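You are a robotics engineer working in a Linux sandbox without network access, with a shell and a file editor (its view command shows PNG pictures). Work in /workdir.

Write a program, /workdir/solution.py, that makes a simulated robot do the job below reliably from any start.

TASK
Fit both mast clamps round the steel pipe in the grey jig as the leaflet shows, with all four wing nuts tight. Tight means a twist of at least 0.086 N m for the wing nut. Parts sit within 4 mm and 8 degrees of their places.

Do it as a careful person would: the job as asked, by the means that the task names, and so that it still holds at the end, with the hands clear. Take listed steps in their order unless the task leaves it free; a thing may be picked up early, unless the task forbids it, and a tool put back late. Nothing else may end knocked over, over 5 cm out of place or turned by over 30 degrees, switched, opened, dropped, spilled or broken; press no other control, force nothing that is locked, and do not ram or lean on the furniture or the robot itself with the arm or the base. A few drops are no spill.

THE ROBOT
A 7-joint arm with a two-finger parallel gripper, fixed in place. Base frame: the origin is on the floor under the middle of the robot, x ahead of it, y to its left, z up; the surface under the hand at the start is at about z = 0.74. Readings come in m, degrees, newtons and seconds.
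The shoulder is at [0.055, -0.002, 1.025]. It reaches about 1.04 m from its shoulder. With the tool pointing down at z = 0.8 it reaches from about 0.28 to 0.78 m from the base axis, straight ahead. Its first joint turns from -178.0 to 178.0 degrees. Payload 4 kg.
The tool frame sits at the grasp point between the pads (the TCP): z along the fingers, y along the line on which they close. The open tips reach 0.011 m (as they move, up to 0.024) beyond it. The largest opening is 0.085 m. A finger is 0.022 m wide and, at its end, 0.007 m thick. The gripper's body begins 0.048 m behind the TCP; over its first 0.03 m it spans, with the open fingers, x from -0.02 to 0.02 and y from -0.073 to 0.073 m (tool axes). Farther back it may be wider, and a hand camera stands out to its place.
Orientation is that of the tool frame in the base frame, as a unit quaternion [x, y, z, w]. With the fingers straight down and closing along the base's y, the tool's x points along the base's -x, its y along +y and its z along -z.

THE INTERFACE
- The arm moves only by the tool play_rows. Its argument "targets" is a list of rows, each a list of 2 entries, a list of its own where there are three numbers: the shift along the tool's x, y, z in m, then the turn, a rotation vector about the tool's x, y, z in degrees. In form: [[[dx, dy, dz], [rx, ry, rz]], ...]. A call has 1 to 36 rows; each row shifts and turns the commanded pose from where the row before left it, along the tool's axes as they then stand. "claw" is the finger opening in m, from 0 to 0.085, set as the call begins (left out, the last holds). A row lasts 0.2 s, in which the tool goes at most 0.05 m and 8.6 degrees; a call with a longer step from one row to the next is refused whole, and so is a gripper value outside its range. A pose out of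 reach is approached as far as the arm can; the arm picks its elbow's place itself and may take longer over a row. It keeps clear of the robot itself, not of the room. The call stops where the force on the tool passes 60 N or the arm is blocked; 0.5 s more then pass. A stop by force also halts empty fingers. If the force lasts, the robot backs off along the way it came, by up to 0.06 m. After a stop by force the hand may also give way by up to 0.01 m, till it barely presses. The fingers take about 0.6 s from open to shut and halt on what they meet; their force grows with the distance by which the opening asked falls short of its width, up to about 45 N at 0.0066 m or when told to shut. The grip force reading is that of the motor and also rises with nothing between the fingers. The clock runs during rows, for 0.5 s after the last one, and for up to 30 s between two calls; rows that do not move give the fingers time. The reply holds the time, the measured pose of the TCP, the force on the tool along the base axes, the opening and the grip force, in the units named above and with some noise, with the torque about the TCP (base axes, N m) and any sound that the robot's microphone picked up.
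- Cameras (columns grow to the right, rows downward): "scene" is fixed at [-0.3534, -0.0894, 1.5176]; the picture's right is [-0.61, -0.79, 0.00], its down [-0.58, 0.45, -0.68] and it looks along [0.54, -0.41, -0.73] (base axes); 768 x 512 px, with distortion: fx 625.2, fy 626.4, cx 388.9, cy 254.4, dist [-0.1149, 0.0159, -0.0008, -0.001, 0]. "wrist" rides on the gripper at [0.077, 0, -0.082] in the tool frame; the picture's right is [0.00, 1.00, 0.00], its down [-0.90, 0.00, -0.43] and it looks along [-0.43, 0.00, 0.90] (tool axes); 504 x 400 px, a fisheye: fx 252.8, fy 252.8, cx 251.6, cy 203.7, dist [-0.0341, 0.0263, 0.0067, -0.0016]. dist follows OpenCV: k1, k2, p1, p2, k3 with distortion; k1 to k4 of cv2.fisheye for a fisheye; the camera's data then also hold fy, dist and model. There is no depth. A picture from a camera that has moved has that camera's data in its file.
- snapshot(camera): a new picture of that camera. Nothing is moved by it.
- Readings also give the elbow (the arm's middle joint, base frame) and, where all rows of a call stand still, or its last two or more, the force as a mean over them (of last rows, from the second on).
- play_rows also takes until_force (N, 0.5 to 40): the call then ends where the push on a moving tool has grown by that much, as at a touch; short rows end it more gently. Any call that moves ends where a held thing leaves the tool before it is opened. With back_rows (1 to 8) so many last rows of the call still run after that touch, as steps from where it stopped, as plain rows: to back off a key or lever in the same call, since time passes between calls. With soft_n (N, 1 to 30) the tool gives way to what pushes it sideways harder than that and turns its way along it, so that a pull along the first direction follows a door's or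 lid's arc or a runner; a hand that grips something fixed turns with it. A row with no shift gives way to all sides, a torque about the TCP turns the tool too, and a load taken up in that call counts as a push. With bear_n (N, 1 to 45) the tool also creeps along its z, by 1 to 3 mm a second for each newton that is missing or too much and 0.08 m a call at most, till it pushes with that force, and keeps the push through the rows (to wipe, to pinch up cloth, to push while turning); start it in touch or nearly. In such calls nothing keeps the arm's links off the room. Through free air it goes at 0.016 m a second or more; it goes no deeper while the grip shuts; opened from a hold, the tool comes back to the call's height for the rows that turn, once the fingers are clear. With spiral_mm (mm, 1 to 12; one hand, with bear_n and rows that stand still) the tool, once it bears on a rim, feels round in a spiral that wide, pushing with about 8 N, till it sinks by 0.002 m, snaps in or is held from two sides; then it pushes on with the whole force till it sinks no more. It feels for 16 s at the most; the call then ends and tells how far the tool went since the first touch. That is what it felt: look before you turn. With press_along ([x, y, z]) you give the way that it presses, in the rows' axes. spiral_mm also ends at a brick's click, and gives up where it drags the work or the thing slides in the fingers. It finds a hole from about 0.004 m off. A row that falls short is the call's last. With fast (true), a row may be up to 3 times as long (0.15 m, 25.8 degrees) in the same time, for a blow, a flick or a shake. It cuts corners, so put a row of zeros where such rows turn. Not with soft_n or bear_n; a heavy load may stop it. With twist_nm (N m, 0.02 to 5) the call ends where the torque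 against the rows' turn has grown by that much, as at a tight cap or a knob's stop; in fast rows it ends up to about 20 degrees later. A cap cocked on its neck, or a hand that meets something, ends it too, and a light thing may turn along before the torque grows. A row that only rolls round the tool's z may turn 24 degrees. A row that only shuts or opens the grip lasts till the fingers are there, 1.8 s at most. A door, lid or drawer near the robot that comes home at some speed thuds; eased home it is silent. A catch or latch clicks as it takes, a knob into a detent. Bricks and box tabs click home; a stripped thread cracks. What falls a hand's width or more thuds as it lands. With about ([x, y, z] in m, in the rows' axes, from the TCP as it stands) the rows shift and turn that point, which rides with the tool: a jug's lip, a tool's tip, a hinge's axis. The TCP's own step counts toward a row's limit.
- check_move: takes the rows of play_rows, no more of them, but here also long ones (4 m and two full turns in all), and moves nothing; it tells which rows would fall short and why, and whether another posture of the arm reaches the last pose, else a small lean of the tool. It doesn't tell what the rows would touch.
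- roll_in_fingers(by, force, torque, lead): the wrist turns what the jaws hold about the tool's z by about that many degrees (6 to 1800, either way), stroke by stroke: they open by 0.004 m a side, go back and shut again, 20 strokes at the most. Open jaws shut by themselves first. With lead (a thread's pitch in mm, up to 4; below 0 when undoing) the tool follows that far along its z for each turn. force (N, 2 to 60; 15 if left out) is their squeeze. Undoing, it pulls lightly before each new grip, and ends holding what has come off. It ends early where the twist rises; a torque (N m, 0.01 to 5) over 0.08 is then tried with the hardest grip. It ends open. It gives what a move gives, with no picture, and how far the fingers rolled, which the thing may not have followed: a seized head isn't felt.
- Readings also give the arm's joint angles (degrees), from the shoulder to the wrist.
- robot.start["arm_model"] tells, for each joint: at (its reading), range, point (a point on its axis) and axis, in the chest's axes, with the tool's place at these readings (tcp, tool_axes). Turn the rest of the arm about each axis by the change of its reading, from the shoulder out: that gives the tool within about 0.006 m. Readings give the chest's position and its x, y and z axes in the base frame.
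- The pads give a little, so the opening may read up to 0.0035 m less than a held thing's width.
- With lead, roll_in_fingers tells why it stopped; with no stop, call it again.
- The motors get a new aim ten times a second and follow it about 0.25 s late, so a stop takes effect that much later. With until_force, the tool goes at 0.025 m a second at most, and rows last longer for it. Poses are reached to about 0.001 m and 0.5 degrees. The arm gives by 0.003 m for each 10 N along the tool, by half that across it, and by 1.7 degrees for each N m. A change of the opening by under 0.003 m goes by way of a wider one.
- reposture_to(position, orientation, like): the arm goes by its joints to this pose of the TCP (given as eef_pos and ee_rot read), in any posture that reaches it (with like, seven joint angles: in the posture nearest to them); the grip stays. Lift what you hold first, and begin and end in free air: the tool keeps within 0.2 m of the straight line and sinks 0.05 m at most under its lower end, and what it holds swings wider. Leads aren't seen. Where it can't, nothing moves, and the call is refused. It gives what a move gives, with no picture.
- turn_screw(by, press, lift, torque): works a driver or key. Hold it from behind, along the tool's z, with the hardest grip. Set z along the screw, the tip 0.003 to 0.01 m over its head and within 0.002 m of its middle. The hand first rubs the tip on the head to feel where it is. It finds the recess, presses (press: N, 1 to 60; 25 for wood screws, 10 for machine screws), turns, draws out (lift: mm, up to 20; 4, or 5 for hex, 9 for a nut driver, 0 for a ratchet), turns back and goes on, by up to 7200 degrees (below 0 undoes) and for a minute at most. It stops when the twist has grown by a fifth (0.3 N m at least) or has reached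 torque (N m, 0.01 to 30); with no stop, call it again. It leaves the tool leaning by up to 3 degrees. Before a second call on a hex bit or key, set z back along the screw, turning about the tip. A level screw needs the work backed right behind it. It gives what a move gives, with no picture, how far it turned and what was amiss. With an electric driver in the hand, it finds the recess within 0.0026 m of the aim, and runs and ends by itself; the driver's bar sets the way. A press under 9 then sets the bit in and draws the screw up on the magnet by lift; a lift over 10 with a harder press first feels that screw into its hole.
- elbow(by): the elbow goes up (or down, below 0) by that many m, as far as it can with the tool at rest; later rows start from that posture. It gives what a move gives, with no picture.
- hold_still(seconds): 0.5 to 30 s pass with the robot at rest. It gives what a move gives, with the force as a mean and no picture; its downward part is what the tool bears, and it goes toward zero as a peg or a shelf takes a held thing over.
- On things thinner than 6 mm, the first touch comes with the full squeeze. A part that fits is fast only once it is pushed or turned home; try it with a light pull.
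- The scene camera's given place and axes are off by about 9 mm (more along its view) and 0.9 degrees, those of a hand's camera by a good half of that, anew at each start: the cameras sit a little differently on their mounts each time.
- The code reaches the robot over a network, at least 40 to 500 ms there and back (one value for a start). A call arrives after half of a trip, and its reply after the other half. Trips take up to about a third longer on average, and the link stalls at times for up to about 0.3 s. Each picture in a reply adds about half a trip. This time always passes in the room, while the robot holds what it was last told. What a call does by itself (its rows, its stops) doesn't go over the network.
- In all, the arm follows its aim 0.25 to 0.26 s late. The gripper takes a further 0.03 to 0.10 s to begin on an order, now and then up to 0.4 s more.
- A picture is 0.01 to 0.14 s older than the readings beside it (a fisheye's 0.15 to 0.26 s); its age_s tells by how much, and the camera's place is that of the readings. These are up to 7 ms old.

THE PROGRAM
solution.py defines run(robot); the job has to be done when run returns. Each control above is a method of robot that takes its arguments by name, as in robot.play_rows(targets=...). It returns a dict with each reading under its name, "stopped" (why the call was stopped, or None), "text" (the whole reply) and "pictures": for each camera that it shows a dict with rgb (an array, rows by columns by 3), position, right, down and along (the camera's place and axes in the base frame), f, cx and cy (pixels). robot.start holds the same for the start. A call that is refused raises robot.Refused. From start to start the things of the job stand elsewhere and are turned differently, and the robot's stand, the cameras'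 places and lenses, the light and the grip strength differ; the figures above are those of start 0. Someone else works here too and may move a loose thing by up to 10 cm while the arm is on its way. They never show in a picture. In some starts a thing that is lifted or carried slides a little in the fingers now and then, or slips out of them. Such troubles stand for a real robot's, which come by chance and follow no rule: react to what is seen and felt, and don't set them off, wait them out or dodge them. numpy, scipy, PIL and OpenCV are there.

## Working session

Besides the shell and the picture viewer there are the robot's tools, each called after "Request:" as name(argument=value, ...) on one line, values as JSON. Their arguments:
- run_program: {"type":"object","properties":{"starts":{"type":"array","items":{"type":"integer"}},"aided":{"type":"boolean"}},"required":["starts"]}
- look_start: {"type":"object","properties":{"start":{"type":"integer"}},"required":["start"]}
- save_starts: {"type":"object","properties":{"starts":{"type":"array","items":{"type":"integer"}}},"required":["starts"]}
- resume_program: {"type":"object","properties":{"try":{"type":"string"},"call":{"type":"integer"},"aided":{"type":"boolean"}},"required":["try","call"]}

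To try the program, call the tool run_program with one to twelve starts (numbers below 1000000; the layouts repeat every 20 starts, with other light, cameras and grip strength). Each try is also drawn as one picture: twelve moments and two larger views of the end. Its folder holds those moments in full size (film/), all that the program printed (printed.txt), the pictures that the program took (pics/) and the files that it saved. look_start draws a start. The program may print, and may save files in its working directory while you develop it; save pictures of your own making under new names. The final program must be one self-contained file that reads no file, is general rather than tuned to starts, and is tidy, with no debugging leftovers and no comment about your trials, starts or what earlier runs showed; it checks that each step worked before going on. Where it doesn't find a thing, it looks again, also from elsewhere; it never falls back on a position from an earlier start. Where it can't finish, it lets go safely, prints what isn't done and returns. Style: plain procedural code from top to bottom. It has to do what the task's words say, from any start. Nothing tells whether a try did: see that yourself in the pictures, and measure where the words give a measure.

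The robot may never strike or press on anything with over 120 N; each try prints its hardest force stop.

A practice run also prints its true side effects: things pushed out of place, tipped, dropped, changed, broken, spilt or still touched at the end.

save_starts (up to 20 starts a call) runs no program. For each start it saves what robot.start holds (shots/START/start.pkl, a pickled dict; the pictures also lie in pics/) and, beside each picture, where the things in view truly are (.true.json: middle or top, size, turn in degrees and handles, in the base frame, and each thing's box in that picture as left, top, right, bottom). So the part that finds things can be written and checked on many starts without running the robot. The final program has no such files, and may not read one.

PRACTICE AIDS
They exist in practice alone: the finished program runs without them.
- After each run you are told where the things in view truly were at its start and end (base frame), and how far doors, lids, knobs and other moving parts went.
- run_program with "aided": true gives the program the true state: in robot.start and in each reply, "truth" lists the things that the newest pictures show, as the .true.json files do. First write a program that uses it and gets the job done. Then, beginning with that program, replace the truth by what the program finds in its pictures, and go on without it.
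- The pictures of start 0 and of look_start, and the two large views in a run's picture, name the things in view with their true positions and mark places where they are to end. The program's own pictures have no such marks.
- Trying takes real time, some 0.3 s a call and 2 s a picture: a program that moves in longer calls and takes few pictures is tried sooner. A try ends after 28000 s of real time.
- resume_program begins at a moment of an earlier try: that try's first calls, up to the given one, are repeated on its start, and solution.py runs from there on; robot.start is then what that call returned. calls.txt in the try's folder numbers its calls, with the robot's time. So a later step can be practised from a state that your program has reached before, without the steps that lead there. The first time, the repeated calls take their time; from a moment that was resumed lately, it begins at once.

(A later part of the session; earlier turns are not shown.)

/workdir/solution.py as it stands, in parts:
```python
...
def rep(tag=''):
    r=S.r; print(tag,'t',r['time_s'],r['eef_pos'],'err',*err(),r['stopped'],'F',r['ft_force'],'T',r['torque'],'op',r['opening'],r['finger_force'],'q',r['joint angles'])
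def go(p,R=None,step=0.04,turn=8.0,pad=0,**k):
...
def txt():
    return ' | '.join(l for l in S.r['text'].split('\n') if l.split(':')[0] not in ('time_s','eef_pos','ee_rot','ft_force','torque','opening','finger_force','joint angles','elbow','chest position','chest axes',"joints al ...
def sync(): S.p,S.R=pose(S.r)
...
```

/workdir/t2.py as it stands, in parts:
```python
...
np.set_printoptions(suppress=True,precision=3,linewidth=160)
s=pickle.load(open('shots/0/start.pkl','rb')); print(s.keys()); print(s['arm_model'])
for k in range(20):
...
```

View /workdir/pics/a.png

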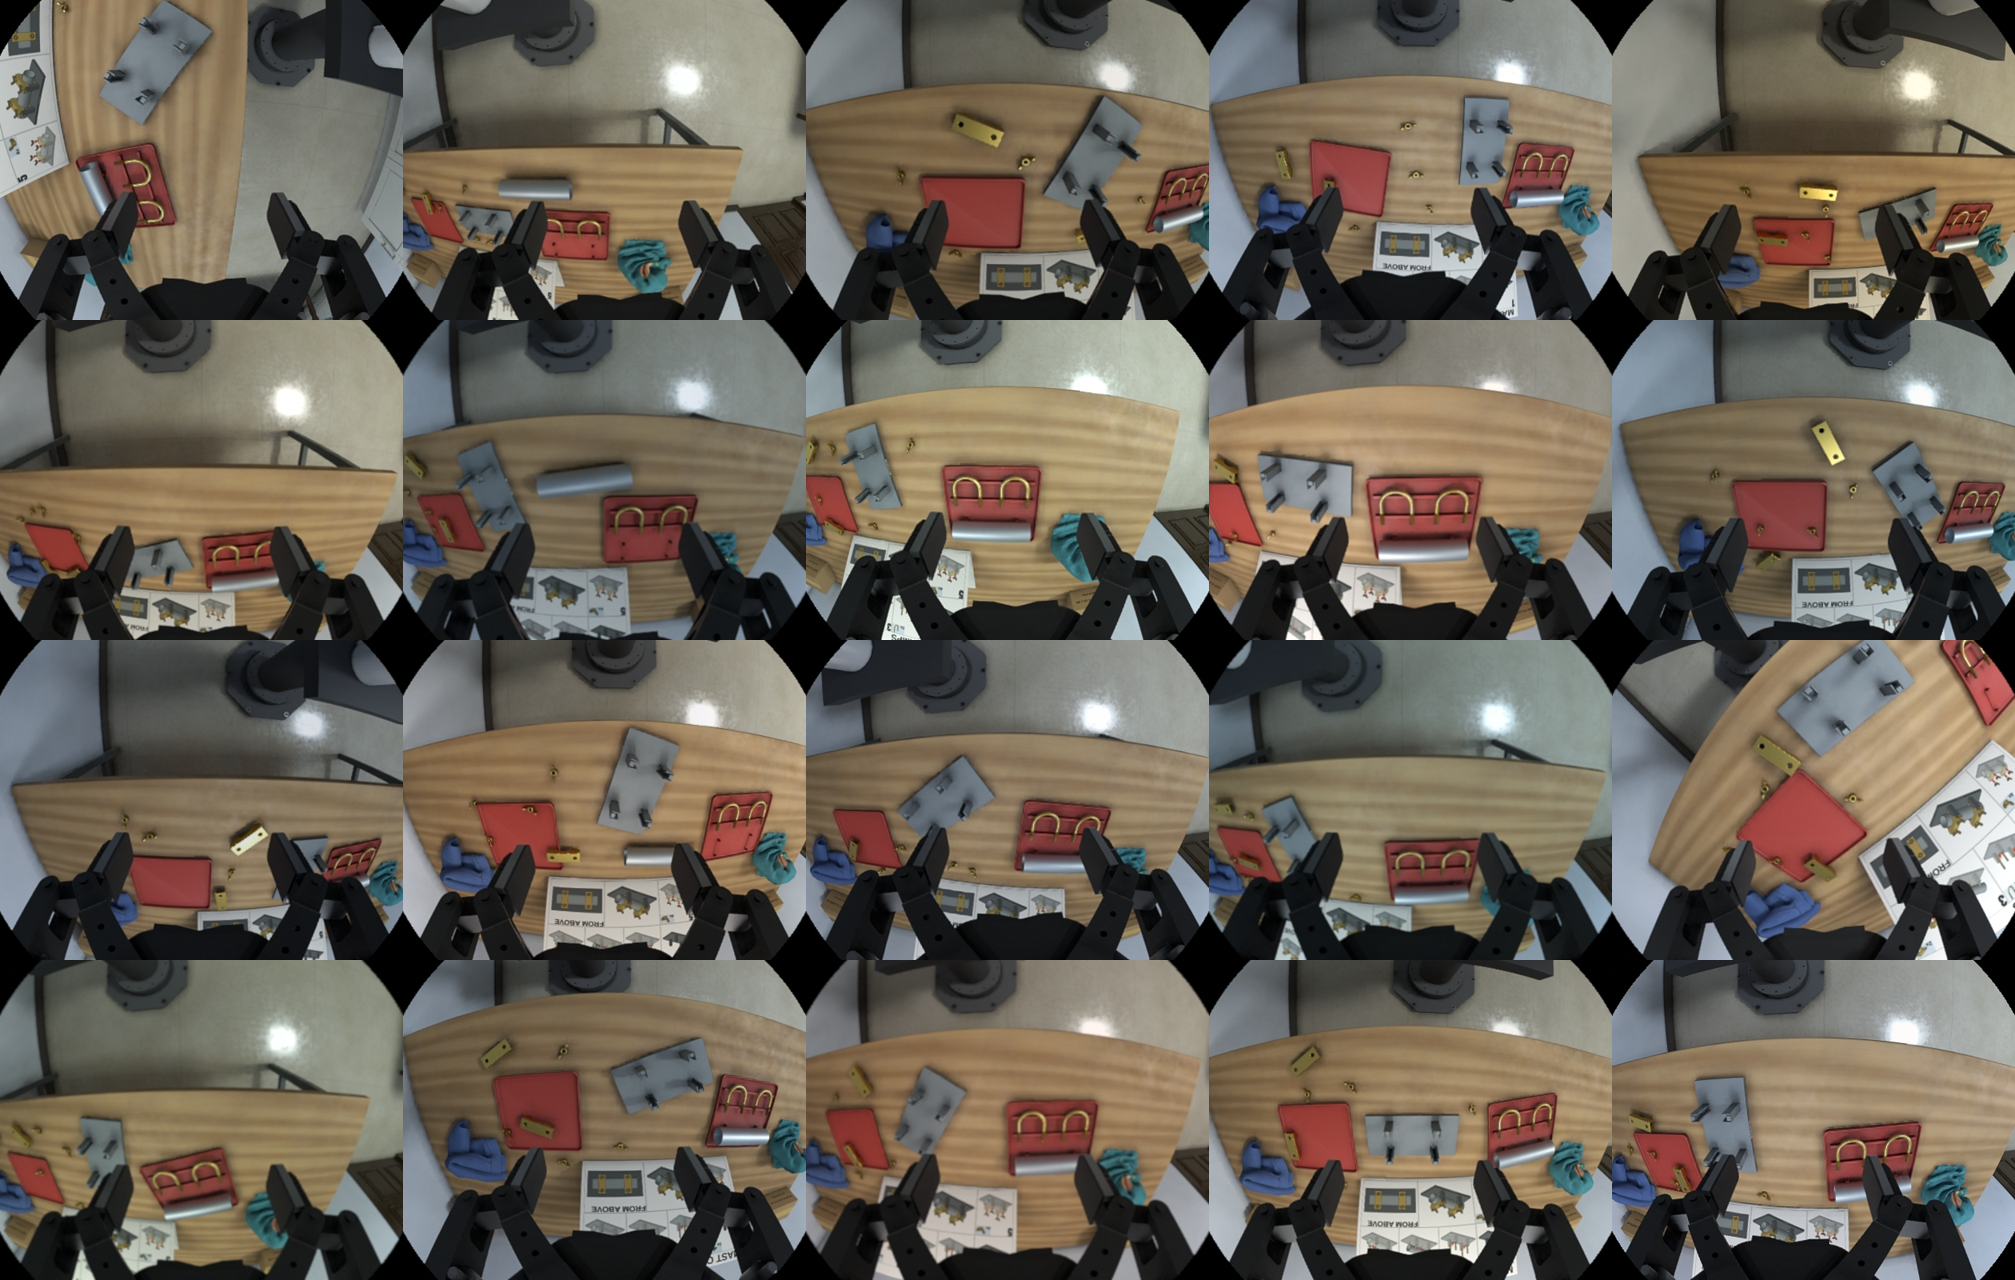

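```bash
cd /workdir; grep -h -o '{"name": "mast[^}]*}' shots/1[46]/pics/*.true.json; mkdir -p src; cat > src/a_motion.py <<'EOF'
"""Fits two mast clamps round a steel pipe in a jig: U-bolts, pipe, saddles, wing nuts."""
from itertools import product
from types import SimpleNamespace

import cv2
import numpy as np
from scipy import ndimage
from scipy.optimize import least_squares
from scipy.spatial.transform import Rotation

UP = np.array([0.0, 0.0, 1.0])
STILL = [[0.0, 0.0, 0.0], [0.0, 0.0, 0.0]]

# What the program knows: the robot, its last reply, its commanded pose and the things found.
S = SimpleNamespace()


class Setback(Exception):
    """A step did not work out; it may be tried again."""


# ---------------------------------------------------------------- geometry

def unit(v):
    return v / (np.linalg.norm(v, axis=-1, keepdims=True) + 1e-12)


def heading(degrees):
    return np.array([np.cos(np.radians(degrees)), np.sin(np.radians(degrees)), 0.0])


def bearing(v):
    return np.degrees(np.arctan2(v[1], v[0]))


def wrap(degrees, period=360):
    return (degrees + period / 2) % period - period / 2


def spin(vector):
    """The rotation matrix of a rotation vector in degrees."""
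    return Rotation.from_rotvec(np.radians(vector)).as_matrix()


def turn_between(R0, R1):
    """The rotation vector in degrees, in the axes of R0, that leads to R1."""
    return np.degrees(Rotation.from_matrix(R0.T @ R1).as_rotvec())


def pointing_down(yaw, lean=0.0, toward=0.0):
    """Tool axes with x heading to yaw, the back of the hand then leaning toward a heading."""
    R = np.column_stack([heading(yaw), heading(yaw - 90), -UP])
    return spin(lean * heading(toward + 90)) @ R


# ---------------------------------------------------------------- the arm

def learn_arm(start):
    model = start["arm_model"]
    point = np.array(model["point"])
    S.shoulder = np.array(start["chest position"]) + [point[0][0], point[0][1], point[1][2]]
    S.upper_arm = np.linalg.norm(point[3] - point[1])
    S.forearm = np.linalg.norm(point[5] - point[3])
    S.hand_length = np.linalg.norm(model["tcp"] - point[5])


def azimuth(p):
    return bearing(p - S.shoulder)


def radius(p):
    return np.linalg.norm((p - S.shoulder)[:2])


def posture(p, R):
    """With the elbow up: the wrist's distance from the shoulder, its bend and its twist."""
    wrist = p - S.hand_length * R[:, 2] - S.shoulder
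    stretch = np.linalg.norm(wrist)
    inner = (stretch ** 2 + S.forearm ** 2 - S.upper_arm ** 2) / (2 * stretch * S.forearm)
    slope = np.arcsin(wrist[2] / stretch) - np.arccos(np.clip(inner, -1, 1))
    forearm = np.cos(slope) * heading(bearing(wrist)) + np.sin(slope) * UP
    hinge = np.cross(forearm, R[:, 2])
    bend = np.degrees(np.arccos(forearm @ R[:, 2]))
    return stretch, bend, np.degrees(np.arctan2(R[:, 0] @ hinge, -R[:, 1] @ hinge))


def reachable(p, R):
    stretch, bend, twist = posture(p, R)
    return (0.265 < stretch < S.upper_arm + S.forearm - 0.006 and 18 < bend < 112
            and abs(twist) < 168 and radius(p) > 0.28)


def with_twist(p, R, twist):
    """The tool axes R rolled so that the last joint reads this twist."""
    return R @ spin((posture(p, R)[2] - twist) * UP)


def drawn_in(p, R):
    """The place p, moved along the arm's radius if that is needed to reach it."""
    out = heading(azimuth(p))
    for shift in sorted(np.arange(-0.3, 0.3, 0.005), key=abs):
        if reachable(p + shift * out, with_twist(p + shift * out, R, 0)):
            return p + shift * out
    return p


def measured():
    return np.array(S.reply["eef_pos"]), Rotation.from_quat(S.reply["ee_rot"]).as_matrix()


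def twist_now():
    return S.reply["joint angles"][6]


def follow(poses, **options):
    """Leads the tool through these poses. Returns why it was stopped, or None."""
    for first in range(0, len(poses), 36):
        rows = []
        for p, R in poses[first:first + 36]:
            rows.append([(S.R.T @ (p - S.p)).tolist(), turn_between(S.R, R).tolist()])
            S.p, S.R = p, R
        S.reply = S.robot.play_rows(targets=rows, **options)
        note("rows", len(rows), options)
        p, R = measured()
        astray = np.linalg.norm(p - S.p) > 0.012 or np.linalg.norm(turn_between(R, S.R)) > 4
        stopped = S.reply["stopped"] or ("fell short" if astray or "out of reach" in S.reply["text"] else None)
        if stopped:
            S.p, S.R = p, R
            return stopped
    return None


def must(stopped):
    if stopped:
        raise Setback("a move was stopped: " + stopped)


def eased(count):
    """Fractions of a way, in about count even steps with a gentler first and last one."""
    steps = np.ones(max(1, int(np.ceil(count))))
    if len(steps) > 1:
        steps = np.r_[0.4, steps, 0.4]
    return np.cumsum(steps) / steps.sum()


def line(p0, R0, p1, R1, step=0.04):
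    turn = turn_between(R0, R1)
    count = max(np.linalg.norm(p1 - p0) / step, np.linalg.norm(turn) / 8)
    return [(p0 + t * (p1 - p0), R0 @ spin(t * turn)) for t in eased(count)]


def arc(p0, R0, p1, R1):
    """Poses round the robot from one pose to another that keep the last joint in its range."""
    twist0, twist1 = posture(p0, R0)[2], posture(p1, R1)[2]
    if R0 is S.R:
        twist0 = twist_now() + wrap(twist0 - twist_now())
    swing = wrap(azimuth(p1) - azimuth(p0))

    def pose(t):
        p = S.shoulder + (radius(p0) + t * (radius(p1) - radius(p0))) * heading(azimuth(p0) + t * swing)
        p[2] = p0[2] + t * (p1[2] - p0[2])
        z = unit((1 - t) * R0[:, 2] + t * R1[:, 2])
        x = unit(np.cross(heading(azimuth(p) + 90), z))
        return p, with_twist(p, np.column_stack([x, np.cross(z, x), z]), twist0 + t * (twist1 - twist0))

    fine = [pose(t) for t in np.linspace(0, 1, 61)]
    cost = np.cumsum([0] + [max(np.linalg.norm(b[0] - a[0]) / 0.042, np.linalg.norm(turn_between(a[1], b[1])) / 7.6) + 1e-9
                            for a, b in zip(fine, fine[1:])])
    return [pose(np.interp(t * cost[-1], cost, np.linspace(0, 1, 61))) for t in eased(cost[-1])]


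def move(p, R=None, step=0.04, **options):
    """Goes in a straight line."""
    return follow(line(S.p, S.R, p, S.R if R is None else R, step), **options)


def rest(rows=2, **options):
    return follow([(S.p, S.R)] * rows, **options)


def settle(p, R, within=0.0004):
    """Goes to a pose close by and takes out what the readings show to be missing."""
    must(follow(line(S.p, S.R, p, R) + [(p, R)]))
    for _ in range(3):
        at, axes = measured()
        if np.linalg.norm(p - at) < within and np.linalg.norm(turn_between(axes, R)) < 0.5:
            return
        pose = (S.p + p - at, S.R @ spin(turn_between(axes, R)))
        must(follow(line(S.p, S.R, *pose) + [pose]))


def roll(degrees, feed=0.0, about=np.zeros(3), before=0, after=0, **options):
    """Rolls the tool round its z, through the point about, feeding it along z."""
    count = int(np.ceil(abs(degrees) / 22.5))
    poses = []
    for t in np.arange(1, count + 1) / count:
        R = S.R @ spin(t * degrees * UP)
        poses.append((S.p + S.R @ (about + t * feed * UP) - R @ about, R))
    return follow([(S.p, S.R)] * before + poses + poses[-1:] * after, **options)


def mean_force():
    """The force on the tool at rest."""
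    must(rest(3))
    text = S.reply["text"]
    if "mean force: [" not in text:
        return np.array(S.reply["ft_force"])
    return np.array(text.split("mean force: [")[1].split("]")[0].split(","), float)


def raise_elbow():
    """Brings the arm into the posture with the elbow up that all moves are planned for."""
    joints = S.reply["joint angles"]
    if abs(joints[2]) < 15 and abs(joints[4]) < 15 and abs(twist_now()) < 165:
        return
    twist = np.clip(twist_now(), -120, 120)
    p = S.p.copy()
    R = with_twist(p, pointing_down(0), twist)
    like = [azimuth(p), 22, 0, 82, 0, 76, float(twist)]
    S.reply = S.robot.reposture_to(position=p.tolist(), orientation=Rotation.from_matrix(R).as_quat().tolist(), like=like)
    S.p, S.R = measured()
    note("repost")
EOF
cat > src/dbg.py <<'EOF'

import pickle as _pickle, time as _time
_OUT = open('out.txt', 'w')
LOG = []
def log(*a):
    with np.printoptions(precision=4, suppress=True, linewidth=200):
        _OUT.write(' '.join(map(str, a)) + '\n'); _OUT.flush()
def note(*a):
    r = S.reply; p, R = measured()
    extra = ' | '.join(l for l in r['text'].split('\n') if l.split(':')[0] not in ('time_s','eef_pos','ee_rot','ft_force','torque','opening','finger_force','joint angles','elbow','chest position','chest axes',"joints allow a turn about the tool's z of"))
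    log('   ', r['time_s'], *a, r['eef_pos'], 'e', ((p - S.p) * 1e3).round(1), turn_between(S.R, R).round(1), 'F', r['ft_force'], r['torque'], 'op', r['opening'], 'q', np.round(r['joint angles']).astype(int), np.round(posture(p, R), 2), extra)
EOF
cat > src/collect.py <<'EOF'

CAM=np.array([0.077,0,-0.082])
def snap(name,cam='wrist',**k):
    s=S.robot.snapshot(camera=cam); LOG.append(dict(name=name,pic=s['pictures'][cam],r={k:v for k,v in S.reply.items() if k!='pictures'},truth=s.get('truth'),**k))
    for t in s.get('truth') or []:
        old=[o for o in S.T if o['name']==t['name'] and np.linalg.norm(np.array(o['centre'])-t['centre'])<.02]
        if not old: S.T.append(t); log('thing',S.reply['time_s'],t)
def goto(p,R,name,**k):
    z=max(S.p[2],p[2],0.9)
    a=drawn_in(np.r_[S.p[:2],z],S.R); b=drawn_in(np.r_[p[:2],z],R)
    P=line(S.p,S.R,a,S.R) if z-S.p[2]>.01 else []
    P+=arc(a if P else S.p,S.R,b,R)
    if np.linalg.norm(b-p)>.002: P+=line(b,R,p,R)
    log('goto',name,follow(P+P[-1:]*2)); snap(name,**k)
def run(robot):
    S.robot=robot; S.reply=robot.start; S.p,S.R=measured(); learn_arm(robot.start); S.T=[]
    for c in ('wrist','scene'): LOG.append(dict(name='start',pic=robot.start['pictures'][c],r={k:v for k,v in S.reply.items() if k!='pictures'},truth=robot.start['truth']))
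    note('start'); raise_elbow(); snap('scene','scene')
    for t in robot.start['truth']:
        if not [o for o in S.T if o['name']==t['name'] and o['centre']==t['centre']]: S.T.append(t)
    J=[t for t in S.T if 'jig' in t['name']][0]; c=np.array(J['centre']); a0=azimuth(c)
    for da in (30,0,-28,-50):
        R=pointing_down(a0+da,35,a0+da+180); p=S.shoulder+.47*heading(a0+da); p[2]=1.02
        goto(p,R,'survey')
    c[2]=.75
    for tw,lean,to,h in ((-150,0,0,.2),(-60,25,None,.2),(-60,25,180,.16),(30,0,0,.15),(30,30,90,.2),(120,25,None,.16),(150,0,0,.24),(150,25,-90,.2)):
        yaw=a0+tw; R=pointing_down(yaw,lean,yaw if to is None else a0+to)
        look=R@np.array([-.2,0,.98]); p=drawn_in(c-look*h/-look[2]-R@CAM,R); p[2]=max(p[2],.85)
        if reachable(p,R): goto(p,R,'jig')
    leaf=[t for t in S.T if 'leaf' in t['name']]
    for t in sorted([t for t in S.T if t['name'] in('wing nut','pipe saddle','u-bolt','short steel pipe')],key=lambda t:azimuth(np.array(t['centre']))):
        c=np.array(t['centre']); a=azimuth(c)
        for k,(tw,h) in enumerate(((0,.2),(np.random.default_rng(int(c[0]*1e3)%999).choice([-90,-40,40,90]),.15))):
            if k and t['name']=='short steel pipe': continue
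            for lean in (0,10,20,30):
                R=pointing_down(a+tw,lean,a+180); p=c+h*UP-R@CAM
                if reachable(p,R): break
            p=drawn_in(p,R)
            if leaf:
                n=heading(leaf[0]['yaw']+90); n*=np.sign(n@(np.array(leaf[0]['centre'])-S.shoulder))
                for _ in range(20):
                    q=[(x-leaf[0]['centre']) for x in (p,p+R@CAM,p+R@[0,.05,-.07],p+R@[0,-.05,-.07])]
                    if any(v@n>-.05+v[2]*.3 and abs(v@np.cross(n,UP))<.26 for v in q): p=p-.01*n
            if reachable(p,R): goto(p,R,t['name'],thing=t)
    _pickle.dump(LOG,open('log.pkl','wb'))
EOF
cat src/a_motion.py src/dbg.py src/collect.py > solution.py; python -c "import solution"; rm -f out.txt
```

```text
{"name": "mast clamps leaflet", "centre": [0.58, 0.614, 0.873], "size": [0.42, 0.193, 0.265], "yaw": -47.0, "tilt": 0, "foot_top_z": [0.74, 1.005], "box": [83, 19, 349, 296]}
{"name": "mast clamps leaflet", "centre": [0.58, 0.614, 0.873], "size": [0.42, 0.193, 0.265], "yaw": -47.0, "tilt": 0, "foot_top_z": [0.74, 1.005], "box": [292, 97, 537, 432]}
{"name": "mast clamps leaflet", "centre": [0.789, 0.231, 0.873], "size": [0.42, 0.193, 0.265], "yaw": -90.0, "tilt": 0, "foot_top_z": [0.74, 1.005], "box": [103, 109, 329, 376]}
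{"name": "mast clamps leaflet", "centre": [0.789, 0.231, 0.873], "size": [0.42, 0.193, 0.265], "yaw": -90.0, "tilt": 0, "foot_top_z": [0.74, 1.005], "box": [218, 240, 442, 398]}
```

```bash
cd /workdir; sed -i 's/v@n>-.05+v\[2\]\*.3 /v@n>-.09+v[2]*.3 /' src/collect.py; cat src/a_motion.py src/dbg.py src/collect.py > solution.py
```

```text
(no output)
```

Request:
run_program(starts=[23,25], aided=true)

```text
start 23: the program ran to its end; ended at 136 s after 58 calls; force stops 0; side effects: none; picture: runs/015_start23/film.png
truly, at the start (base frame, m): grey clamp jig middle [0.54, 0.133, 0.773], turned -178.0 degrees; short steel pipe middle [0.693, 0.335, 0.77], turned -92.0 degrees; u-bolt middle [0.594, 0.389, 0.758], turned 178.0 degrees; pipe saddle middle [0.592, -0.389, 0.752], turned 91.0 degrees; u-bolt middle [0.591, 0.285, 0.758], turned 178.0 degrees; pipe saddle middle [0.673, -0.257, 0.756], turned -100.0 degrees; wing nut middle [0.622, -0.029, 0.75], turned -84.0 degrees; wing nut middle [0.81, -0.211, 0.75], turned 95.0 degrees; wing nut middle [0.5, -0.048, 0.75], turned -72.0 degrees; wing nut middle [0.727, 0.009, 0.75], turned -144.0 degrees; red pipe tray middle [0.639, 0.336, 0.749], turned -92.0 degrees
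truly, at the end (base frame, m): grey clamp jig middle [0.54, 0.133, 0.773], turned -178.0 degrees; short steel pipe middle [0.693, 0.335, 0.77], turned -92.0 degrees; u-bolt middle [0.594, 0.389, 0.758], turned 178.0 degrees; pipe saddle middle [0.592, -0.389, 0.752], turned 91.0 degrees; u-bolt middle [0.591, 0.285, 0.758], turned 178.0 degrees; pipe saddle middle [0.673, -0.257, 0.756], turned -100.0 degrees; wing nut middle [0.622, -0.029, 0.75], turned -84.0 degrees; wing nut middle [0.81, -0.211, 0.75], turned 95.0 degrees; wing nut middle [0.5, -0.048, 0.75], turned -72.0 degrees; wing nut middle [0.727, 0.009, 0.75], turned -144.0 degrees; red pipe tray middle [0.639, 0.336, 0.749], turned -92.0 degrees; teal t-shirt middle [0.777, 0.569, 0.777]; mast clamps leaflet middle [0.89, 0.064, 0.873], turned -94.0 degrees

start 25: the program ran to its end; ended at 138 s after 60 calls; force stops 0; side effects: none; picture: runs/015_start25/film.png
truly, at the start (base frame, m): grey clamp jig middle [0.749, 0.036, 0.773], turned -70.0 degrees; short steel pipe middle [0.804, 0.296, 0.77], turned -86.0 degrees; u-bolt middle [0.7, 0.34, 0.758], turned -176.0 degrees; pipe saddle middle [0.84, -0.237, 0.756], turned 33.0 degrees; u-bolt middle [0.708, 0.237, 0.758], turned -176.0 degrees; pipe saddle middle [0.856, -0.378, 0.754], turned 100.0 degrees; wing nut middle [0.612, -0.316, 0.75], turned 134.0 degrees; wing nut middle [0.683, -0.162, 0.75], turned 21.0 degrees; wing nut middle [0.601, -0.263, 0.75], turned -165.0 degrees; wing nut middle [0.646, -0.395, 0.75], turned 76.0 degrees
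truly, at the end (base frame, m): grey clamp jig middle [0.749, 0.036, 0.773], turned -70.0 degrees; short steel pipe middle [0.804, 0.296, 0.77], turned -86.0 degrees; u-bolt middle [0.7, 0.34, 0.758], turned -176.0 degrees; u-bolt middle [0.708, 0.237, 0.758], turned -176.0 degrees; wing nut middle [0.683, -0.162, 0.75], turned 21.0 degrees; wing nut middle [0.601, -0.263, 0.75], turned -165.0 degrees; red pipe tray middle [0.75, 0.292, 0.749], turned -86.0 degrees; teal t-shirt middle [0.877, 0.519, 0.777]
```

```bash
cd /workdir; ls runs; grep -v thing runs/*_start23/out.txt | cut -c1-260 | head -50
```

```text
002_start0
003_start0
004_start0
005_start0
006_start0
007_start0
008_start0
009_start0
010_start0
011_start0
012_start0
013_start0
014_start0
015_start23
015_start25
    0.0 start [0.4119, 0.1474, 1.0715] e [0. 0. 0.] [0. 0. 0.] F [1.1, -0.4, -1.6] [0.01, 0.01, 0.02] op 0.0852 q [-16  16 -51  90  12  81 144] [  0.52  79.33 157.27] 
    2.7 repost [0.4119, 0.1476, 1.0719] e [0. 0. 0.] [0. 0. 0.] F [0.0, 0.2, 0.2] [-0.01, 0.0, 0.03] op 0.0852 q [ 14  10 -10  90   2  80 118] [  0.52  79.42 120.06] 
    8.2 rows 22 {} [0.3894, 0.3343, 1.0183] e [-0.2 -0.9 -1.7] [-0.1 -0.2 -0.4] F [0.8, 0.0, 0.5] [-0.02, 0.0, 0.01] op 0.0852 q [ 32   4 -15 119   4  22  -3] [ 0.38 21.95  0.13] mean force: [-0.11, 0.07, 0.0]
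goto survey None
    11.3 rows 10 {} [0.5135, 0.124, 1.0206] e [ 0.5 -1.5  0.6] [-0.  -0.1 -0.1] F [-0.5, -0.3, -0.7] [0.01, 0.02, 0.02] op 0.0852 q [ 14   4  -1 119  -1  22   1] [ 0.39 22.37  0.63] mean force: [-0.12, 0.04, -0.23]
goto survey None
    14.4 rows 10 {} [0.5193, -0.1036, 1.0199] e [ 0.4 -1.8 -0.1] [-0.2 -0.1 -0.2] F [0.0, 0.0, 0.5] [0.02, 0.01, 0.01] op 0.0852 q [ -2   4  12 119  -3  22   3] [ 0.38 22.15 -0.17] mean force: [-0.18, -0.32, -0.13]
goto survey None
    17.3 rows 9 {} [0.4483, -0.2656, 1.0205] e [0.9 0.7 0.5] [ 0.1 -0.1  0. ] F [1.4, -1.2, 0.3] [-0.01, -0.01, 0.01] op 0.0852 q [-14   4  22 119  -6  22   6] [ 0.38 22.27  0.06] mean force: [-0.33, 0.01, 0.41]
goto survey None
    23.5 rows 25 {} [0.5648, 0.1598, 0.8684] e [-0.6  1.   0.4] [ 0.1  0.1 -0. ] F [0.9, -0.3, -0.3] [-0.01, 0.01, 0.01] op 0.0852 q [  35   42   30   85  -23   60 -134] [   0.55   56.91 -152.18] mean force: [0.27, 0.49, -0.42]
goto jig None
    28.8 rows 21 {} [0.5727, 0.1024, 0.9084] e [1.5 0.1 0.2] [0.1 0.1 0.1] F [0.6, -0.4, -0.3] [-0.02, -0.01, 0.01] op 0.0852 q [  2  48   2  64 -19  87 -41] [  0.63  86.34 -41.75] mean force: [0.06, 0.02, 0.17]
goto jig None
    33.0 rows 15 {} [0.6547, 0.2182, 0.8499] e [ 0.2 -1.2 -0.1] [-0.2  0.2 -0.2] F [-0.1, -0.4, -0.2] [0.01, -0.02, 0.02] op 0.0852 q [ 28  41  10  93 -11  23 -57] [  0.51  22.52 -72.06] mean force: [0.0, 0.05, 0.16]
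goto jig None
    39.1 rows 25 {} [0.5062, 0.1002, 0.8483] e [-1.3  0.3 -1.7] [-0.   0.1 -0. ] F [0.3, 0.8, -0.4] [0.0, 0.0, -0.04] op 0.0852 q [  4  34 -13 100  10  46  24] [ 0.48 45.8  32.91] mean force: [-0.28, -0.15, -0.07]
goto jig None
    42.8 rows 13 {} [0.499, 0.1935, 0.9012] e [ 0.2 -0.8  1.2] [-0.2  0.1 -0. ] F [0.1, 0.5, 0.1] [0.01, 0.06, -0.01] op 0.0852 q [ 39  40  -2  86  30  72 -10] [ 0.54 71.03 -8.73] mean force: [0.26, -0.06, -0.31]
goto jig None
    47.3 rows 17 {} [0.5289, 0.1451, 0.868] e [-1.   2.2 -0.2] [ 0.  -0.1 -0.3] F [0.6, -0.8, -1.3] [0.0, 0.01, -0.02] op 0.0852 q [ 19  35 -20 103  50  50  66] [ 0.46 43.37 76.07] mean force: [0.36, 0.31, -0.58]
goto jig None
    50.7 rows 11 {} [0.5685, 0.126, 0.9081] e [1.4 0.  0.1] [-0.  -0.2 -0.1] F [0.0, 0.4, -0.2] [0.04, 0.02, 0.0] op 0.0852 q [ -8  42 -40  81  28  67 130] [  0.56  61.55 151.62] mean force: [0.15, 0.08, 0.1]
goto jig None
    58.1 rows 32 {} [0.5293, -0.3433, 0.8701] e [-0.5  0.2  0.1] [-0.1 -0.1 -0.3] F [-0.9, 0.3, -1.0] [0.04, 0.03, 0.01] op 0.0852 q [-31  46  10  71  -8  64   6] [ 0.6  63.65  0.15] mean force: [-0.11, 0.08, -0.67]
goto pipe saddle None
    62.3 rows 15 {} [0.5766, -0.3159, 0.8205] e [ 3.  -1.7  0.5] [-0.   0.2 -0.4] F [-0.2, 1.0, 0.0] [0.01, 0.01, 0.02] op 0.0852 q [-23  52  18  68 -16  62 -34] [  0.61  60.48 -44.47] mean force: [0.49, -0.07, -0.3]
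goto pipe saddle None
    66.8 rows 17 {} [0.6028, -0.2276, 0.8751] e [ 0.8 -0.4  1.1] [-0.1  0.2 -0.3] F [-0.7, 0.0, -0.2] [0.0, 0.02, -0.04] op 0.0852 q [-20  46   6  69  -5  65   4] [ 0.61 64.75  0.2 ] mean force: [0.13, 0.05, -0.58]
goto pipe saddle None
    72.1 rows 21 {} [0.6437, -0.3286, 0.825] e [ 0.5 -0.6  1. ] [-0.2 -0.1 -0.2] F [0.2, 0.6, -0.1] [-0.03, 0.01, 0.02] op 0.0852 q [-33  62 -12  46  11  73  92] [ 0.68 72.52 96.71] mean force: [0.04, -0.02, -0.53]
goto pipe saddle None
    77.2 rows 20 {} [0.7353, -0.1886, 0.8683] e [-0.6  1.5  0.3] [ 0.   0.2 -0.3] F [0.2, -0.6, -1.0] [-0.02, 0.01, 0.0] op 0.0852 q [-16  67   0  26   0  87   0] [ 0.72 87.07  0.22] mean force: [0.5, -0.07, -1.06]
goto wing nut None
    82.7 rows 22 {} [0.7687, -0.1397, 0.8246] e [ 0.6 -1.5  1.7] [ 0.2  0.  -0.4] F [-0.3, -0.8, -0.5] [0.0, 0.0, 0.01] op 0.0852 q [ -3  55  16  66 -16  41 -85] [  0.62  40.54 -96.87] mean force: [0.14, 0.12, -0.02]
goto wing nut None
    88.3 rows 23 {} [0.4204, -0.0394, 0.8688] e [-3.1  0.2  0.8] [-0.1  0.  -0.4] F [-0.3, 0.1, 0.0] [-0.03, 0.06, 0.0] op 0.0852 q [-12  22  -8 117   5  41  -4] [ 0.39 41.01  0.17] mean force: [0.53, 0.19, -0.78]
goto wing nut None
    92.7 rows 16 {} [0.4355, -0.0916, 0.8177] e [-0.5 -0.8 -0.3] [-0.1 -0.  -0.1] F [0.2, 0.0, -0.2] [-0.03, 0.01, 0.0] op 0.0852 q [-24  31 -14 116  13  35  35] [ 0.4  33.7  47.31] mean force: [0.09, 0.11, -0.04]
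goto wing nut None
    96.8 rows 15 {} [0.5432, -0.0264, 0.8688] e [-1.9 -1.4  0.8] [ 0.   0.1 -0.3] F [-0.3, -0.1, 0.2] [0.0, 0.04, 0.01] op 0.0852 q [-8 35 -7 94  5 52 -4] [ 0.51 51.64  0.5 ] mean force: [0.42, 0.11, -1.0]
goto wing nut None
    101.0 rows 16 {} [0.5648, 0.0226, 0.8176] e [-0.8 -0.9 -0.4] [ 0.   0.  -0.2] F [0.2, 0.0, -0.1] [0.03, 0.0, 0.0] op 0.0852 q [  4  41   3  92  -3  47 -43] [  0.52  46.8  -45.27] mean force: [0.08, 0.17, -0.3]
goto wing nut None
    105.4 rows 16 {} [0.6512, 0.0086, 0.8681] e [1.2 0.6 0.1] [-0.3  0.1 -0.1] F [0.6, 0.0, 0.1] [0.03, 0.05, -0.03] op 0.0852 q [-3 47 -8 68  6 65 -4] [ 0.61 64.43 -0.26] mean force: [0.21, -0.18, -0.81]
goto wing nut None
    110.9 rows 22 {} [0.7247, 0.0862, 0.8188] e [-1.3  0.2  0.8] [-0.   0.2 -0.4] F [0.0, 0.6, 0.5] [0.01, 0.01, 0.0] op 0.0852 q [ 12  62  12  46 -11  73 -91] [  0.68  72.35 -96.3 ] mean force: [0.32, 0.14, -0.11]
goto wing nut None
    117.2 rows 26 {} [0.6234, 0.2986, 0.8871] e [-1.5 -0.4 -0.9] [-0.2 -0.1 -0.2] F [-1.2, -0.1, -0.2] [-0.01, 0.01, 0.0] op 0.0852 q [24 53 -9 52  8 75 -4] [ 0.66 74.72  0.03] mean force: [-0.03, 0.02, -0.07]
goto short steel pipe None
```

Request:
run_program(starts=[20,21,22,24,26,27,28,29,30], aided=true)

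```text
start 20: the program ran to its end; ended at 146 s after 57 calls; force stops 0; side effects: none; picture: runs/016_start20/film.png
truly, at the start (base frame, m): grey clamp jig middle [0.159, -0.514, 0.773], turned 143.0 degrees; short steel pipe middle [0.449, -0.653, 0.77], turned -170.0 degrees; u-bolt middle [0.483, -0.545, 0.758], turned 100.0 degrees; pipe saddle middle [-0.113, -0.641, 0.756], turned -34.0 degrees; u-bolt middle [0.38, -0.563, 0.758], turned 100.0 degrees; pipe saddle middle [-0.045, -0.403, 0.752], turned 54.0 degrees; wing nut middle [0.004, -0.477, 0.75], turned 99.0 degrees; wing nut middle [-0.094, -0.47, 0.75], turned 13.0 degrees; wing nut middle [0.008, -0.708, 0.75], turned -143.0 degrees; wing nut middle [-0.188, -0.626, 0.754], turned -93.0 degrees; red saddle tray middle [-0.13, -0.608, 0.746], turned 180.0 degrees
truly, at the end (base frame, m): grey clamp jig middle [0.159, -0.514, 0.773], turned 143.0 degrees; short steel pipe middle [0.449, -0.653, 0.77], turned -170.0 degrees; u-bolt middle [0.483, -0.545, 0.758], turned 100.0 degrees; u-bolt middle [0.38, -0.563, 0.758], turned 100.0 degrees; pipe saddle middle [-0.045, -0.403, 0.752], turned 54.0 degrees; wing nut middle [0.004, -0.477, 0.75], turned 99.0 degrees; red pipe tray middle [0.439, -0.599, 0.749], turned -170.0 degrees; teal t-shirt middle [0.669, -0.727, 0.777]

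start 21: the program ran to its end; ended at 136 s after 58 calls; force stops 0; side effects: none; picture: runs/016_start21/film.png
truly, at the start (base frame, m): grey clamp jig middle [0.678, -0.095, 0.773], turned -90.0 degrees; short steel pipe middle [0.535, 0.115, 0.764], turned 91.0 degrees; u-bolt middle [0.67, 0.241, 0.758], turned 179.0 degrees; pipe saddle middle [0.571, -0.519, 0.752], turned 81.0 degrees; u-bolt middle [0.668, 0.137, 0.758], turned 179.0 degrees; pipe saddle middle [0.628, -0.346, 0.754], turned 85.0 degrees; wing nut middle [0.775, -0.176, 0.75], turned 93.0 degrees; wing nut middle [0.778, -0.116, 0.75], turned -86.0 degrees; wing nut middle [0.554, -0.13, 0.75], turned -26.0 degrees; wing nut middle [0.643, -0.29, 0.754], turned -8.0 degrees; red pipe tray middle [0.715, 0.188, 0.749], turned -91.0 degrees
truly, at the end (base frame, m): grey clamp jig middle [0.678, -0.095, 0.773], turned -90.0 degrees; short steel pipe middle [0.535, 0.115, 0.764], turned 91.0 degrees; u-bolt middle [0.67, 0.241, 0.758], turned 179.0 degrees; pipe saddle middle [0.571, -0.519, 0.752], turned 81.0 degrees; u-bolt middle [0.668, 0.137, 0.758], turned 179.0 degrees; pipe saddle middle [0.628, -0.346, 0.754], turned 85.0 degrees; wing nut middle [0.775, -0.176, 0.75], turned 93.0 degrees; wing nut middle [0.778, -0.116, 0.75], turned -86.0 degrees; wing nut middle [0.554, -0.13, 0.75], turned -26.0 degrees; wing nut middle [0.643, -0.29, 0.754], turned -8.0 degrees; red pipe tray middle [0.715, 0.188, 0.749], turned -91.0 degrees; teal t-shirt middle [0.827, 0.419, 0.777]

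start 22: the program ran to its end; ended at 139 s after 57 calls; force stops 0; side effects: none; picture: runs/016_start22/film.png
truly, at the start (base frame, m): grey clamp jig middle [0.52, -0.143, 0.773], turned 154.0 degrees; short steel pipe middle [0.695, 0.194, 0.77], turned -84.0 degrees; u-bolt middle [0.59, 0.235, 0.758], turned -174.0 degrees; pipe saddle middle [0.709, -0.105, 0.752], turned 23.0 degrees; u-bolt middle [0.6, 0.132, 0.758], turned -174.0 degrees; pipe saddle middle [0.463, -0.358, 0.752], turned 157.0 degrees; wing nut middle [0.628, 0.017, 0.75], turned -124.0 degrees; wing nut middle [0.525, -0.277, 0.75], turned 127.0 degrees; wing nut middle [0.788, -0.442, 0.75], turned -105.0 degrees; wing nut middle [0.557, -0.529, 0.75], turned 1.0 degrees; red pipe tray middle [0.64, 0.188, 0.749], turned -84.0 degrees
truly, at the end (base frame, m): grey clamp jig middle [0.52, -0.143, 0.773], turned 154.0 degrees; short steel pipe middle [0.695, 0.194, 0.77], turned -84.0 degrees; u-bolt middle [0.59, 0.235, 0.758], turned -174.0 degrees; pipe saddle middle [0.709, -0.105, 0.752], turned 23.0 degrees; u-bolt middle [0.6, 0.132, 0.758], turned -174.0 degrees; pipe saddle middle [0.463, -0.358, 0.752], turned 157.0 degrees; wing nut middle [0.628, 0.017, 0.75], turned -124.0 degrees; wing nut middle [0.525, -0.277, 0.75], turned 127.0 degrees; wing nut middle [0.788, -0.442, 0.75], turned -105.0 degrees; wing nut middle [0.557, -0.529, 0.75], turned 1.0 degrees; red pipe tray middle [0.64, 0.188, 0.749], turned -84.0 degrees; teal t-shirt middle [0.777, 0.419, 0.777]

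start 24: the program ran to its end; ended at 127 s after 58 calls; force stops 0; side effects: none; picture: runs/016_start24/film.png
truly, at the start (base frame, m): grey clamp jig middle [0.609, -0.043, 0.773], turned -73.0 degrees; short steel pipe middle [0.756, 0.237, 0.77], turned -95.0 degrees; u-bolt middle [0.661, 0.298, 0.758], turned 175.0 degrees; pipe saddle middle [0.52, -0.266, 0.752], turned 173.0 degrees; u-bolt middle [0.651, 0.194, 0.758], turned 175.0 degrees; pipe saddle middle [0.674, -0.386, 0.756], turned 175.0 degrees; wing nut middle [0.527, -0.435, 0.75], turned 39.0 degrees; wing nut middle [0.764, -0.234, 0.754], turned 29.0 degrees; wing nut middle [0.575, -0.246, 0.75], turned -176.0 degrees; wing nut middle [0.662, -0.296, 0.754], turned 32.0 degrees
truly, at the end (base frame, m): grey clamp jig middle [0.609, -0.043, 0.773], turned -73.0 degrees; short steel pipe middle [0.756, 0.237, 0.77], turned -95.0 degrees; u-bolt middle [0.661, 0.298, 0.758], turned 175.0 degrees; pipe saddle middle [0.52, -0.266, 0.752], turned 173.0 degrees; u-bolt middle [0.651, 0.194, 0.758], turned 175.0 degrees; pipe saddle middle [0.674, -0.386, 0.756], turned 175.0 degrees; wing nut middle [0.764, -0.234, 0.754], turned 29.0 degrees; wing nut middle [0.575, -0.246, 0.75], turned -176.0 degrees; wing nut middle [0.662, -0.296, 0.754], turned 32.0 degrees; red pipe tray middle [0.701, 0.242, 0.749], turned -95.0 degrees; teal t-shirt middle [0.827, 0.469, 0.777]

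start 26: the program ran to its end; ended at 138 s after 57 calls; force stops 0; side effects: none; picture: runs/016_start26/film.png
truly, at the start (base frame, m): grey clamp jig middle [0.546, -0.083, 0.773], turned -167.0 degrees; short steel pipe middle [0.513, 0.145, 0.764], turned -82.0 degrees; u-bolt middle [0.612, 0.342, 0.758], turned -180.0 degrees; pipe saddle middle [0.675, -0.291, 0.756], turned -90.0 degrees; u-bolt middle [0.612, 0.238, 0.758], turned -180.0 degrees; pipe saddle middle [0.467, -0.338, 0.752], turned -41.0 degrees; wing nut middle [0.69, -0.376, 0.754], turned 150.0 degrees; wing nut middle [0.555, -0.446, 0.75], turned -135.0 degrees; wing nut middle [0.62, -0.355, 0.754], turned 69.0 degrees; wing nut middle [0.754, -0.136, 0.75], turned -65.0 degrees
truly, at the end (base frame, m): grey clamp jig middle [0.546, -0.083, 0.773], turned -167.0 degrees; short steel pipe middle [0.513, 0.145, 0.764], turned -82.0 degrees; u-bolt middle [0.612, 0.342, 0.758], turned -180.0 degrees; u-bolt middle [0.612, 0.238, 0.758], turned -180.0 degrees; pipe saddle middle [0.467, -0.338, 0.752], turned -41.0 degrees; wing nut middle [0.69, -0.376, 0.754], turned 150.0 degrees; wing nut middle [0.754, -0.136, 0.75], turned -65.0 degrees; red pipe tray middle [0.658, 0.29, 0.749], turned -90.0 degrees; teal t-shirt middle [0.777, 0.519, 0.777]; mast clamps leaflet middle [0.894, 0.041, 0.873], turned -86.0 degrees

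start 27: the program ran to its end; ended at 125 s after 57 calls; force stops 0; side effects: none; picture: runs/016_start27/film.png
truly, at the start (base frame, m): grey clamp jig middle [0.558, -0.081, 0.773], turned -173.0 degrees; short steel pipe middle [0.708, 0.222, 0.77], turned -91.0 degrees; u-bolt middle [0.608, 0.275, 0.758], turned 179.0 degrees; pipe saddle middle [0.756, -0.335, 0.756], turned 154.0 degrees; u-bolt middle [0.607, 0.171, 0.758], turned 179.0 degrees; pipe saddle middle [0.49, -0.323, 0.752], turned -142.0 degrees; wing nut middle [0.499, 0.047, 0.75], turned -27.0 degrees; wing nut middle [0.491, -0.217, 0.75], turned 14.0 degrees; wing nut middle [0.737, -0.141, 0.75], turned -121.0 degrees; wing nut middle [0.655, -0.367, 0.754], turned 11.0 degrees
truly, at the end (base frame, m): grey clamp jig middle [0.558, -0.081, 0.773], turned -173.0 degrees; short steel pipe middle [0.708, 0.222, 0.77], turned -91.0 degrees; u-bolt middle [0.608, 0.275, 0.758], turned 179.0 degrees; pipe saddle middle [0.756, -0.335, 0.756], turned 154.0 degrees; u-bolt middle [0.607, 0.171, 0.758], turned 179.0 degrees; pipe saddle middle [0.49, -0.323, 0.752], turned -142.0 degrees; wing nut middle [0.499, 0.047, 0.75], turned -27.0 degrees; wing nut middle [0.491, -0.217, 0.75], turned 14.0 degrees; wing nut middle [0.737, -0.141, 0.75], turned -121.0 degrees; wing nut middle [0.655, -0.367, 0.754], turned 11.0 degrees; red pipe tray middle [0.654, 0.222, 0.749], turned -91.0 degrees; teal t-shirt middle [0.777, 0.469, 0.777]

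start 28: the program ran to its end; ended at 129 s after 58 calls; force stops 0; side effects: none; picture: runs/016_start28/film.png
truly, at the start (base frame, m): grey clamp jig middle [0.562, 0.025, 0.773], turned 81.0 degrees; short steel pipe middle [0.705, 0.271, 0.77], turned -89.0 degrees; u-bolt middle [0.603, 0.322, 0.758], turned -179.0 degrees; pipe saddle middle [0.553, -0.359, 0.754], turned -84.0 degrees; u-bolt middle [0.604, 0.218, 0.758], turned -179.0 degrees; pipe saddle middle [0.52, -0.202, 0.752], turned -28.0 degrees; wing nut middle [0.562, -0.45, 0.75], turned -77.0 degrees; wing nut middle [0.731, -0.289, 0.754], turned -178.0 degrees; wing nut middle [0.779, -0.358, 0.75], turned -74.0 degrees; wing nut middle [0.704, -0.116, 0.75], turned -63.0 degrees; red saddle tray middle [0.658, -0.28, 0.746], turned -90.0 degrees; mast clamps leaflet middle [0.877, 0.009, 0.873], turned -90.0 degrees; red pipe tray middle [0.65, 0.271, 0.749], turned -89.0 degrees
truly, at the end (base frame, m): grey clamp jig middle [0.562, 0.025, 0.773], turned 81.0 degrees; short steel pipe middle [0.705, 0.271, 0.77], turned -89.0 degrees; u-bolt middle [0.603, 0.322, 0.758], turned -179.0 degrees; pipe saddle middle [0.553, -0.359, 0.754], turned -84.0 degrees; u-bolt middle [0.604, 0.218, 0.758], turned -179.0 degrees; pipe saddle middle [0.52, -0.202, 0.752], turned -28.0 degrees; wing nut middle [0.562, -0.45, 0.75], turned -77.0 degrees; wing nut middle [0.731, -0.289, 0.754], turned -178.0 degrees; wing nut middle [0.779, -0.358, 0.75], turned -74.0 degrees; wing nut middle [0.704, -0.116, 0.75], turned -63.0 degrees; red pipe tray middle [0.65, 0.271, 0.749], turned -89.0 degrees; teal t-shirt middle [0.777, 0.519, 0.777]

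start 29: the program ran to its end; ended at 128 s after 57 calls; force stops 0; side effects: none; picture: runs/016_start29/film.png
truly, at the start (base frame, m): grey clamp jig middle [0.585, -0.072, 0.773], turned 39.0 degrees; short steel pipe middle [0.717, 0.171, 0.77], turned -91.0 degrees; u-bolt middle [0.617, 0.225, 0.758], turned 179.0 degrees; pipe saddle middle [0.474, -0.277, 0.752], turned 119.0 degrees; u-bolt middle [0.615, 0.121, 0.758], turned 179.0 degrees; pipe saddle middle [0.799, -0.431, 0.752], turned -134.0 degrees; wing nut middle [0.684, -0.434, 0.754], turned 166.0 degrees; wing nut middle [0.687, -0.307, 0.754], turned 42.0 degrees; wing nut middle [0.577, -0.22, 0.75], turned 165.0 degrees; wing nut middle [0.545, -0.525, 0.75], turned 143.0 degrees; red saddle tray middle [0.658, -0.38, 0.746], turned -90.0 degrees
truly, at the end (base frame, m): grey clamp jig middle [0.585, -0.072, 0.773], turned 39.0 degrees; short steel pipe middle [0.717, 0.171, 0.77], turned -91.0 degrees; u-bolt middle [0.617, 0.225, 0.758], turned 179.0 degrees; pipe saddle middle [0.474, -0.277, 0.752], turned 119.0 degrees; u-bolt middle [0.615, 0.121, 0.758], turned 179.0 degrees; pipe saddle middle [0.799, -0.431, 0.752], turned -134.0 degrees; wing nut middle [0.684, -0.434, 0.754], turned 166.0 degrees; wing nut middle [0.577, -0.22, 0.75], turned 165.0 degrees; red pipe tray middle [0.662, 0.172, 0.749], turned -91.0 degrees; teal t-shirt middle [0.777, 0.419, 0.777]; mast clamps leaflet middle [0.882, -0.15, 0.873], turned -89.0 degrees

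start 30: the program ran to its end; ended at 128 s after 58 calls; force stops 0; side effects: none; picture: runs/016_start30/film.png
truly, at the start (base frame, m): grey clamp jig middle [0.591, -0.089, 0.773], turned 0.0 degrees; short steel pipe middle [0.672, 0.115, 0.77], turned -86.0 degrees; u-bolt middle [0.567, 0.16, 0.758], turned -176.0 degrees; pipe saddle middle [0.469, -0.253, 0.752], turned 42.0 degrees; u-bolt middle [0.575, 0.056, 0.758], turned -176.0 degrees; pipe saddle middle [0.677, -0.299, 0.752], turned -81.0 degrees; wing nut middle [0.576, -0.281, 0.75], turned -17.0 degrees; wing nut middle [0.426, -0.519, 0.75], turned 174.0 degrees; wing nut middle [0.466, -0.467, 0.75], turned 109.0 degrees; wing nut middle [0.572, -0.575, 0.75], turned 137.0 degrees; red pipe tray middle [0.617, 0.111, 0.749], turned -86.0 degrees
truly, at the end (base frame, m): grey clamp jig middle [0.591, -0.089, 0.773], turned 0.0 degrees; short steel pipe middle [0.672, 0.115, 0.77], turned -86.0 degrees; u-bolt middle [0.567, 0.16, 0.758], turned -176.0 degrees; pipe saddle middle [0.469, -0.253, 0.752], turned 42.0 degrees; u-bolt middle [0.575, 0.056, 0.758], turned -176.0 degrees; pipe saddle middle [0.677, -0.299, 0.752], turned -81.0 degrees; wing nut middle [0.576, -0.281, 0.75], turned -17.0 degrees; wing nut middle [0.426, -0.519, 0.75], turned 174.0 degrees; wing nut middle [0.466, -0.467, 0.75], turned 109.0 degrees; wing nut middle [0.572, -0.575, 0.75], turned 137.0 degrees; red pipe tray middle [0.617, 0.111, 0.749], turned -86.0 degrees; teal t-shirt middle [0.727, 0.369, 0.777]
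```

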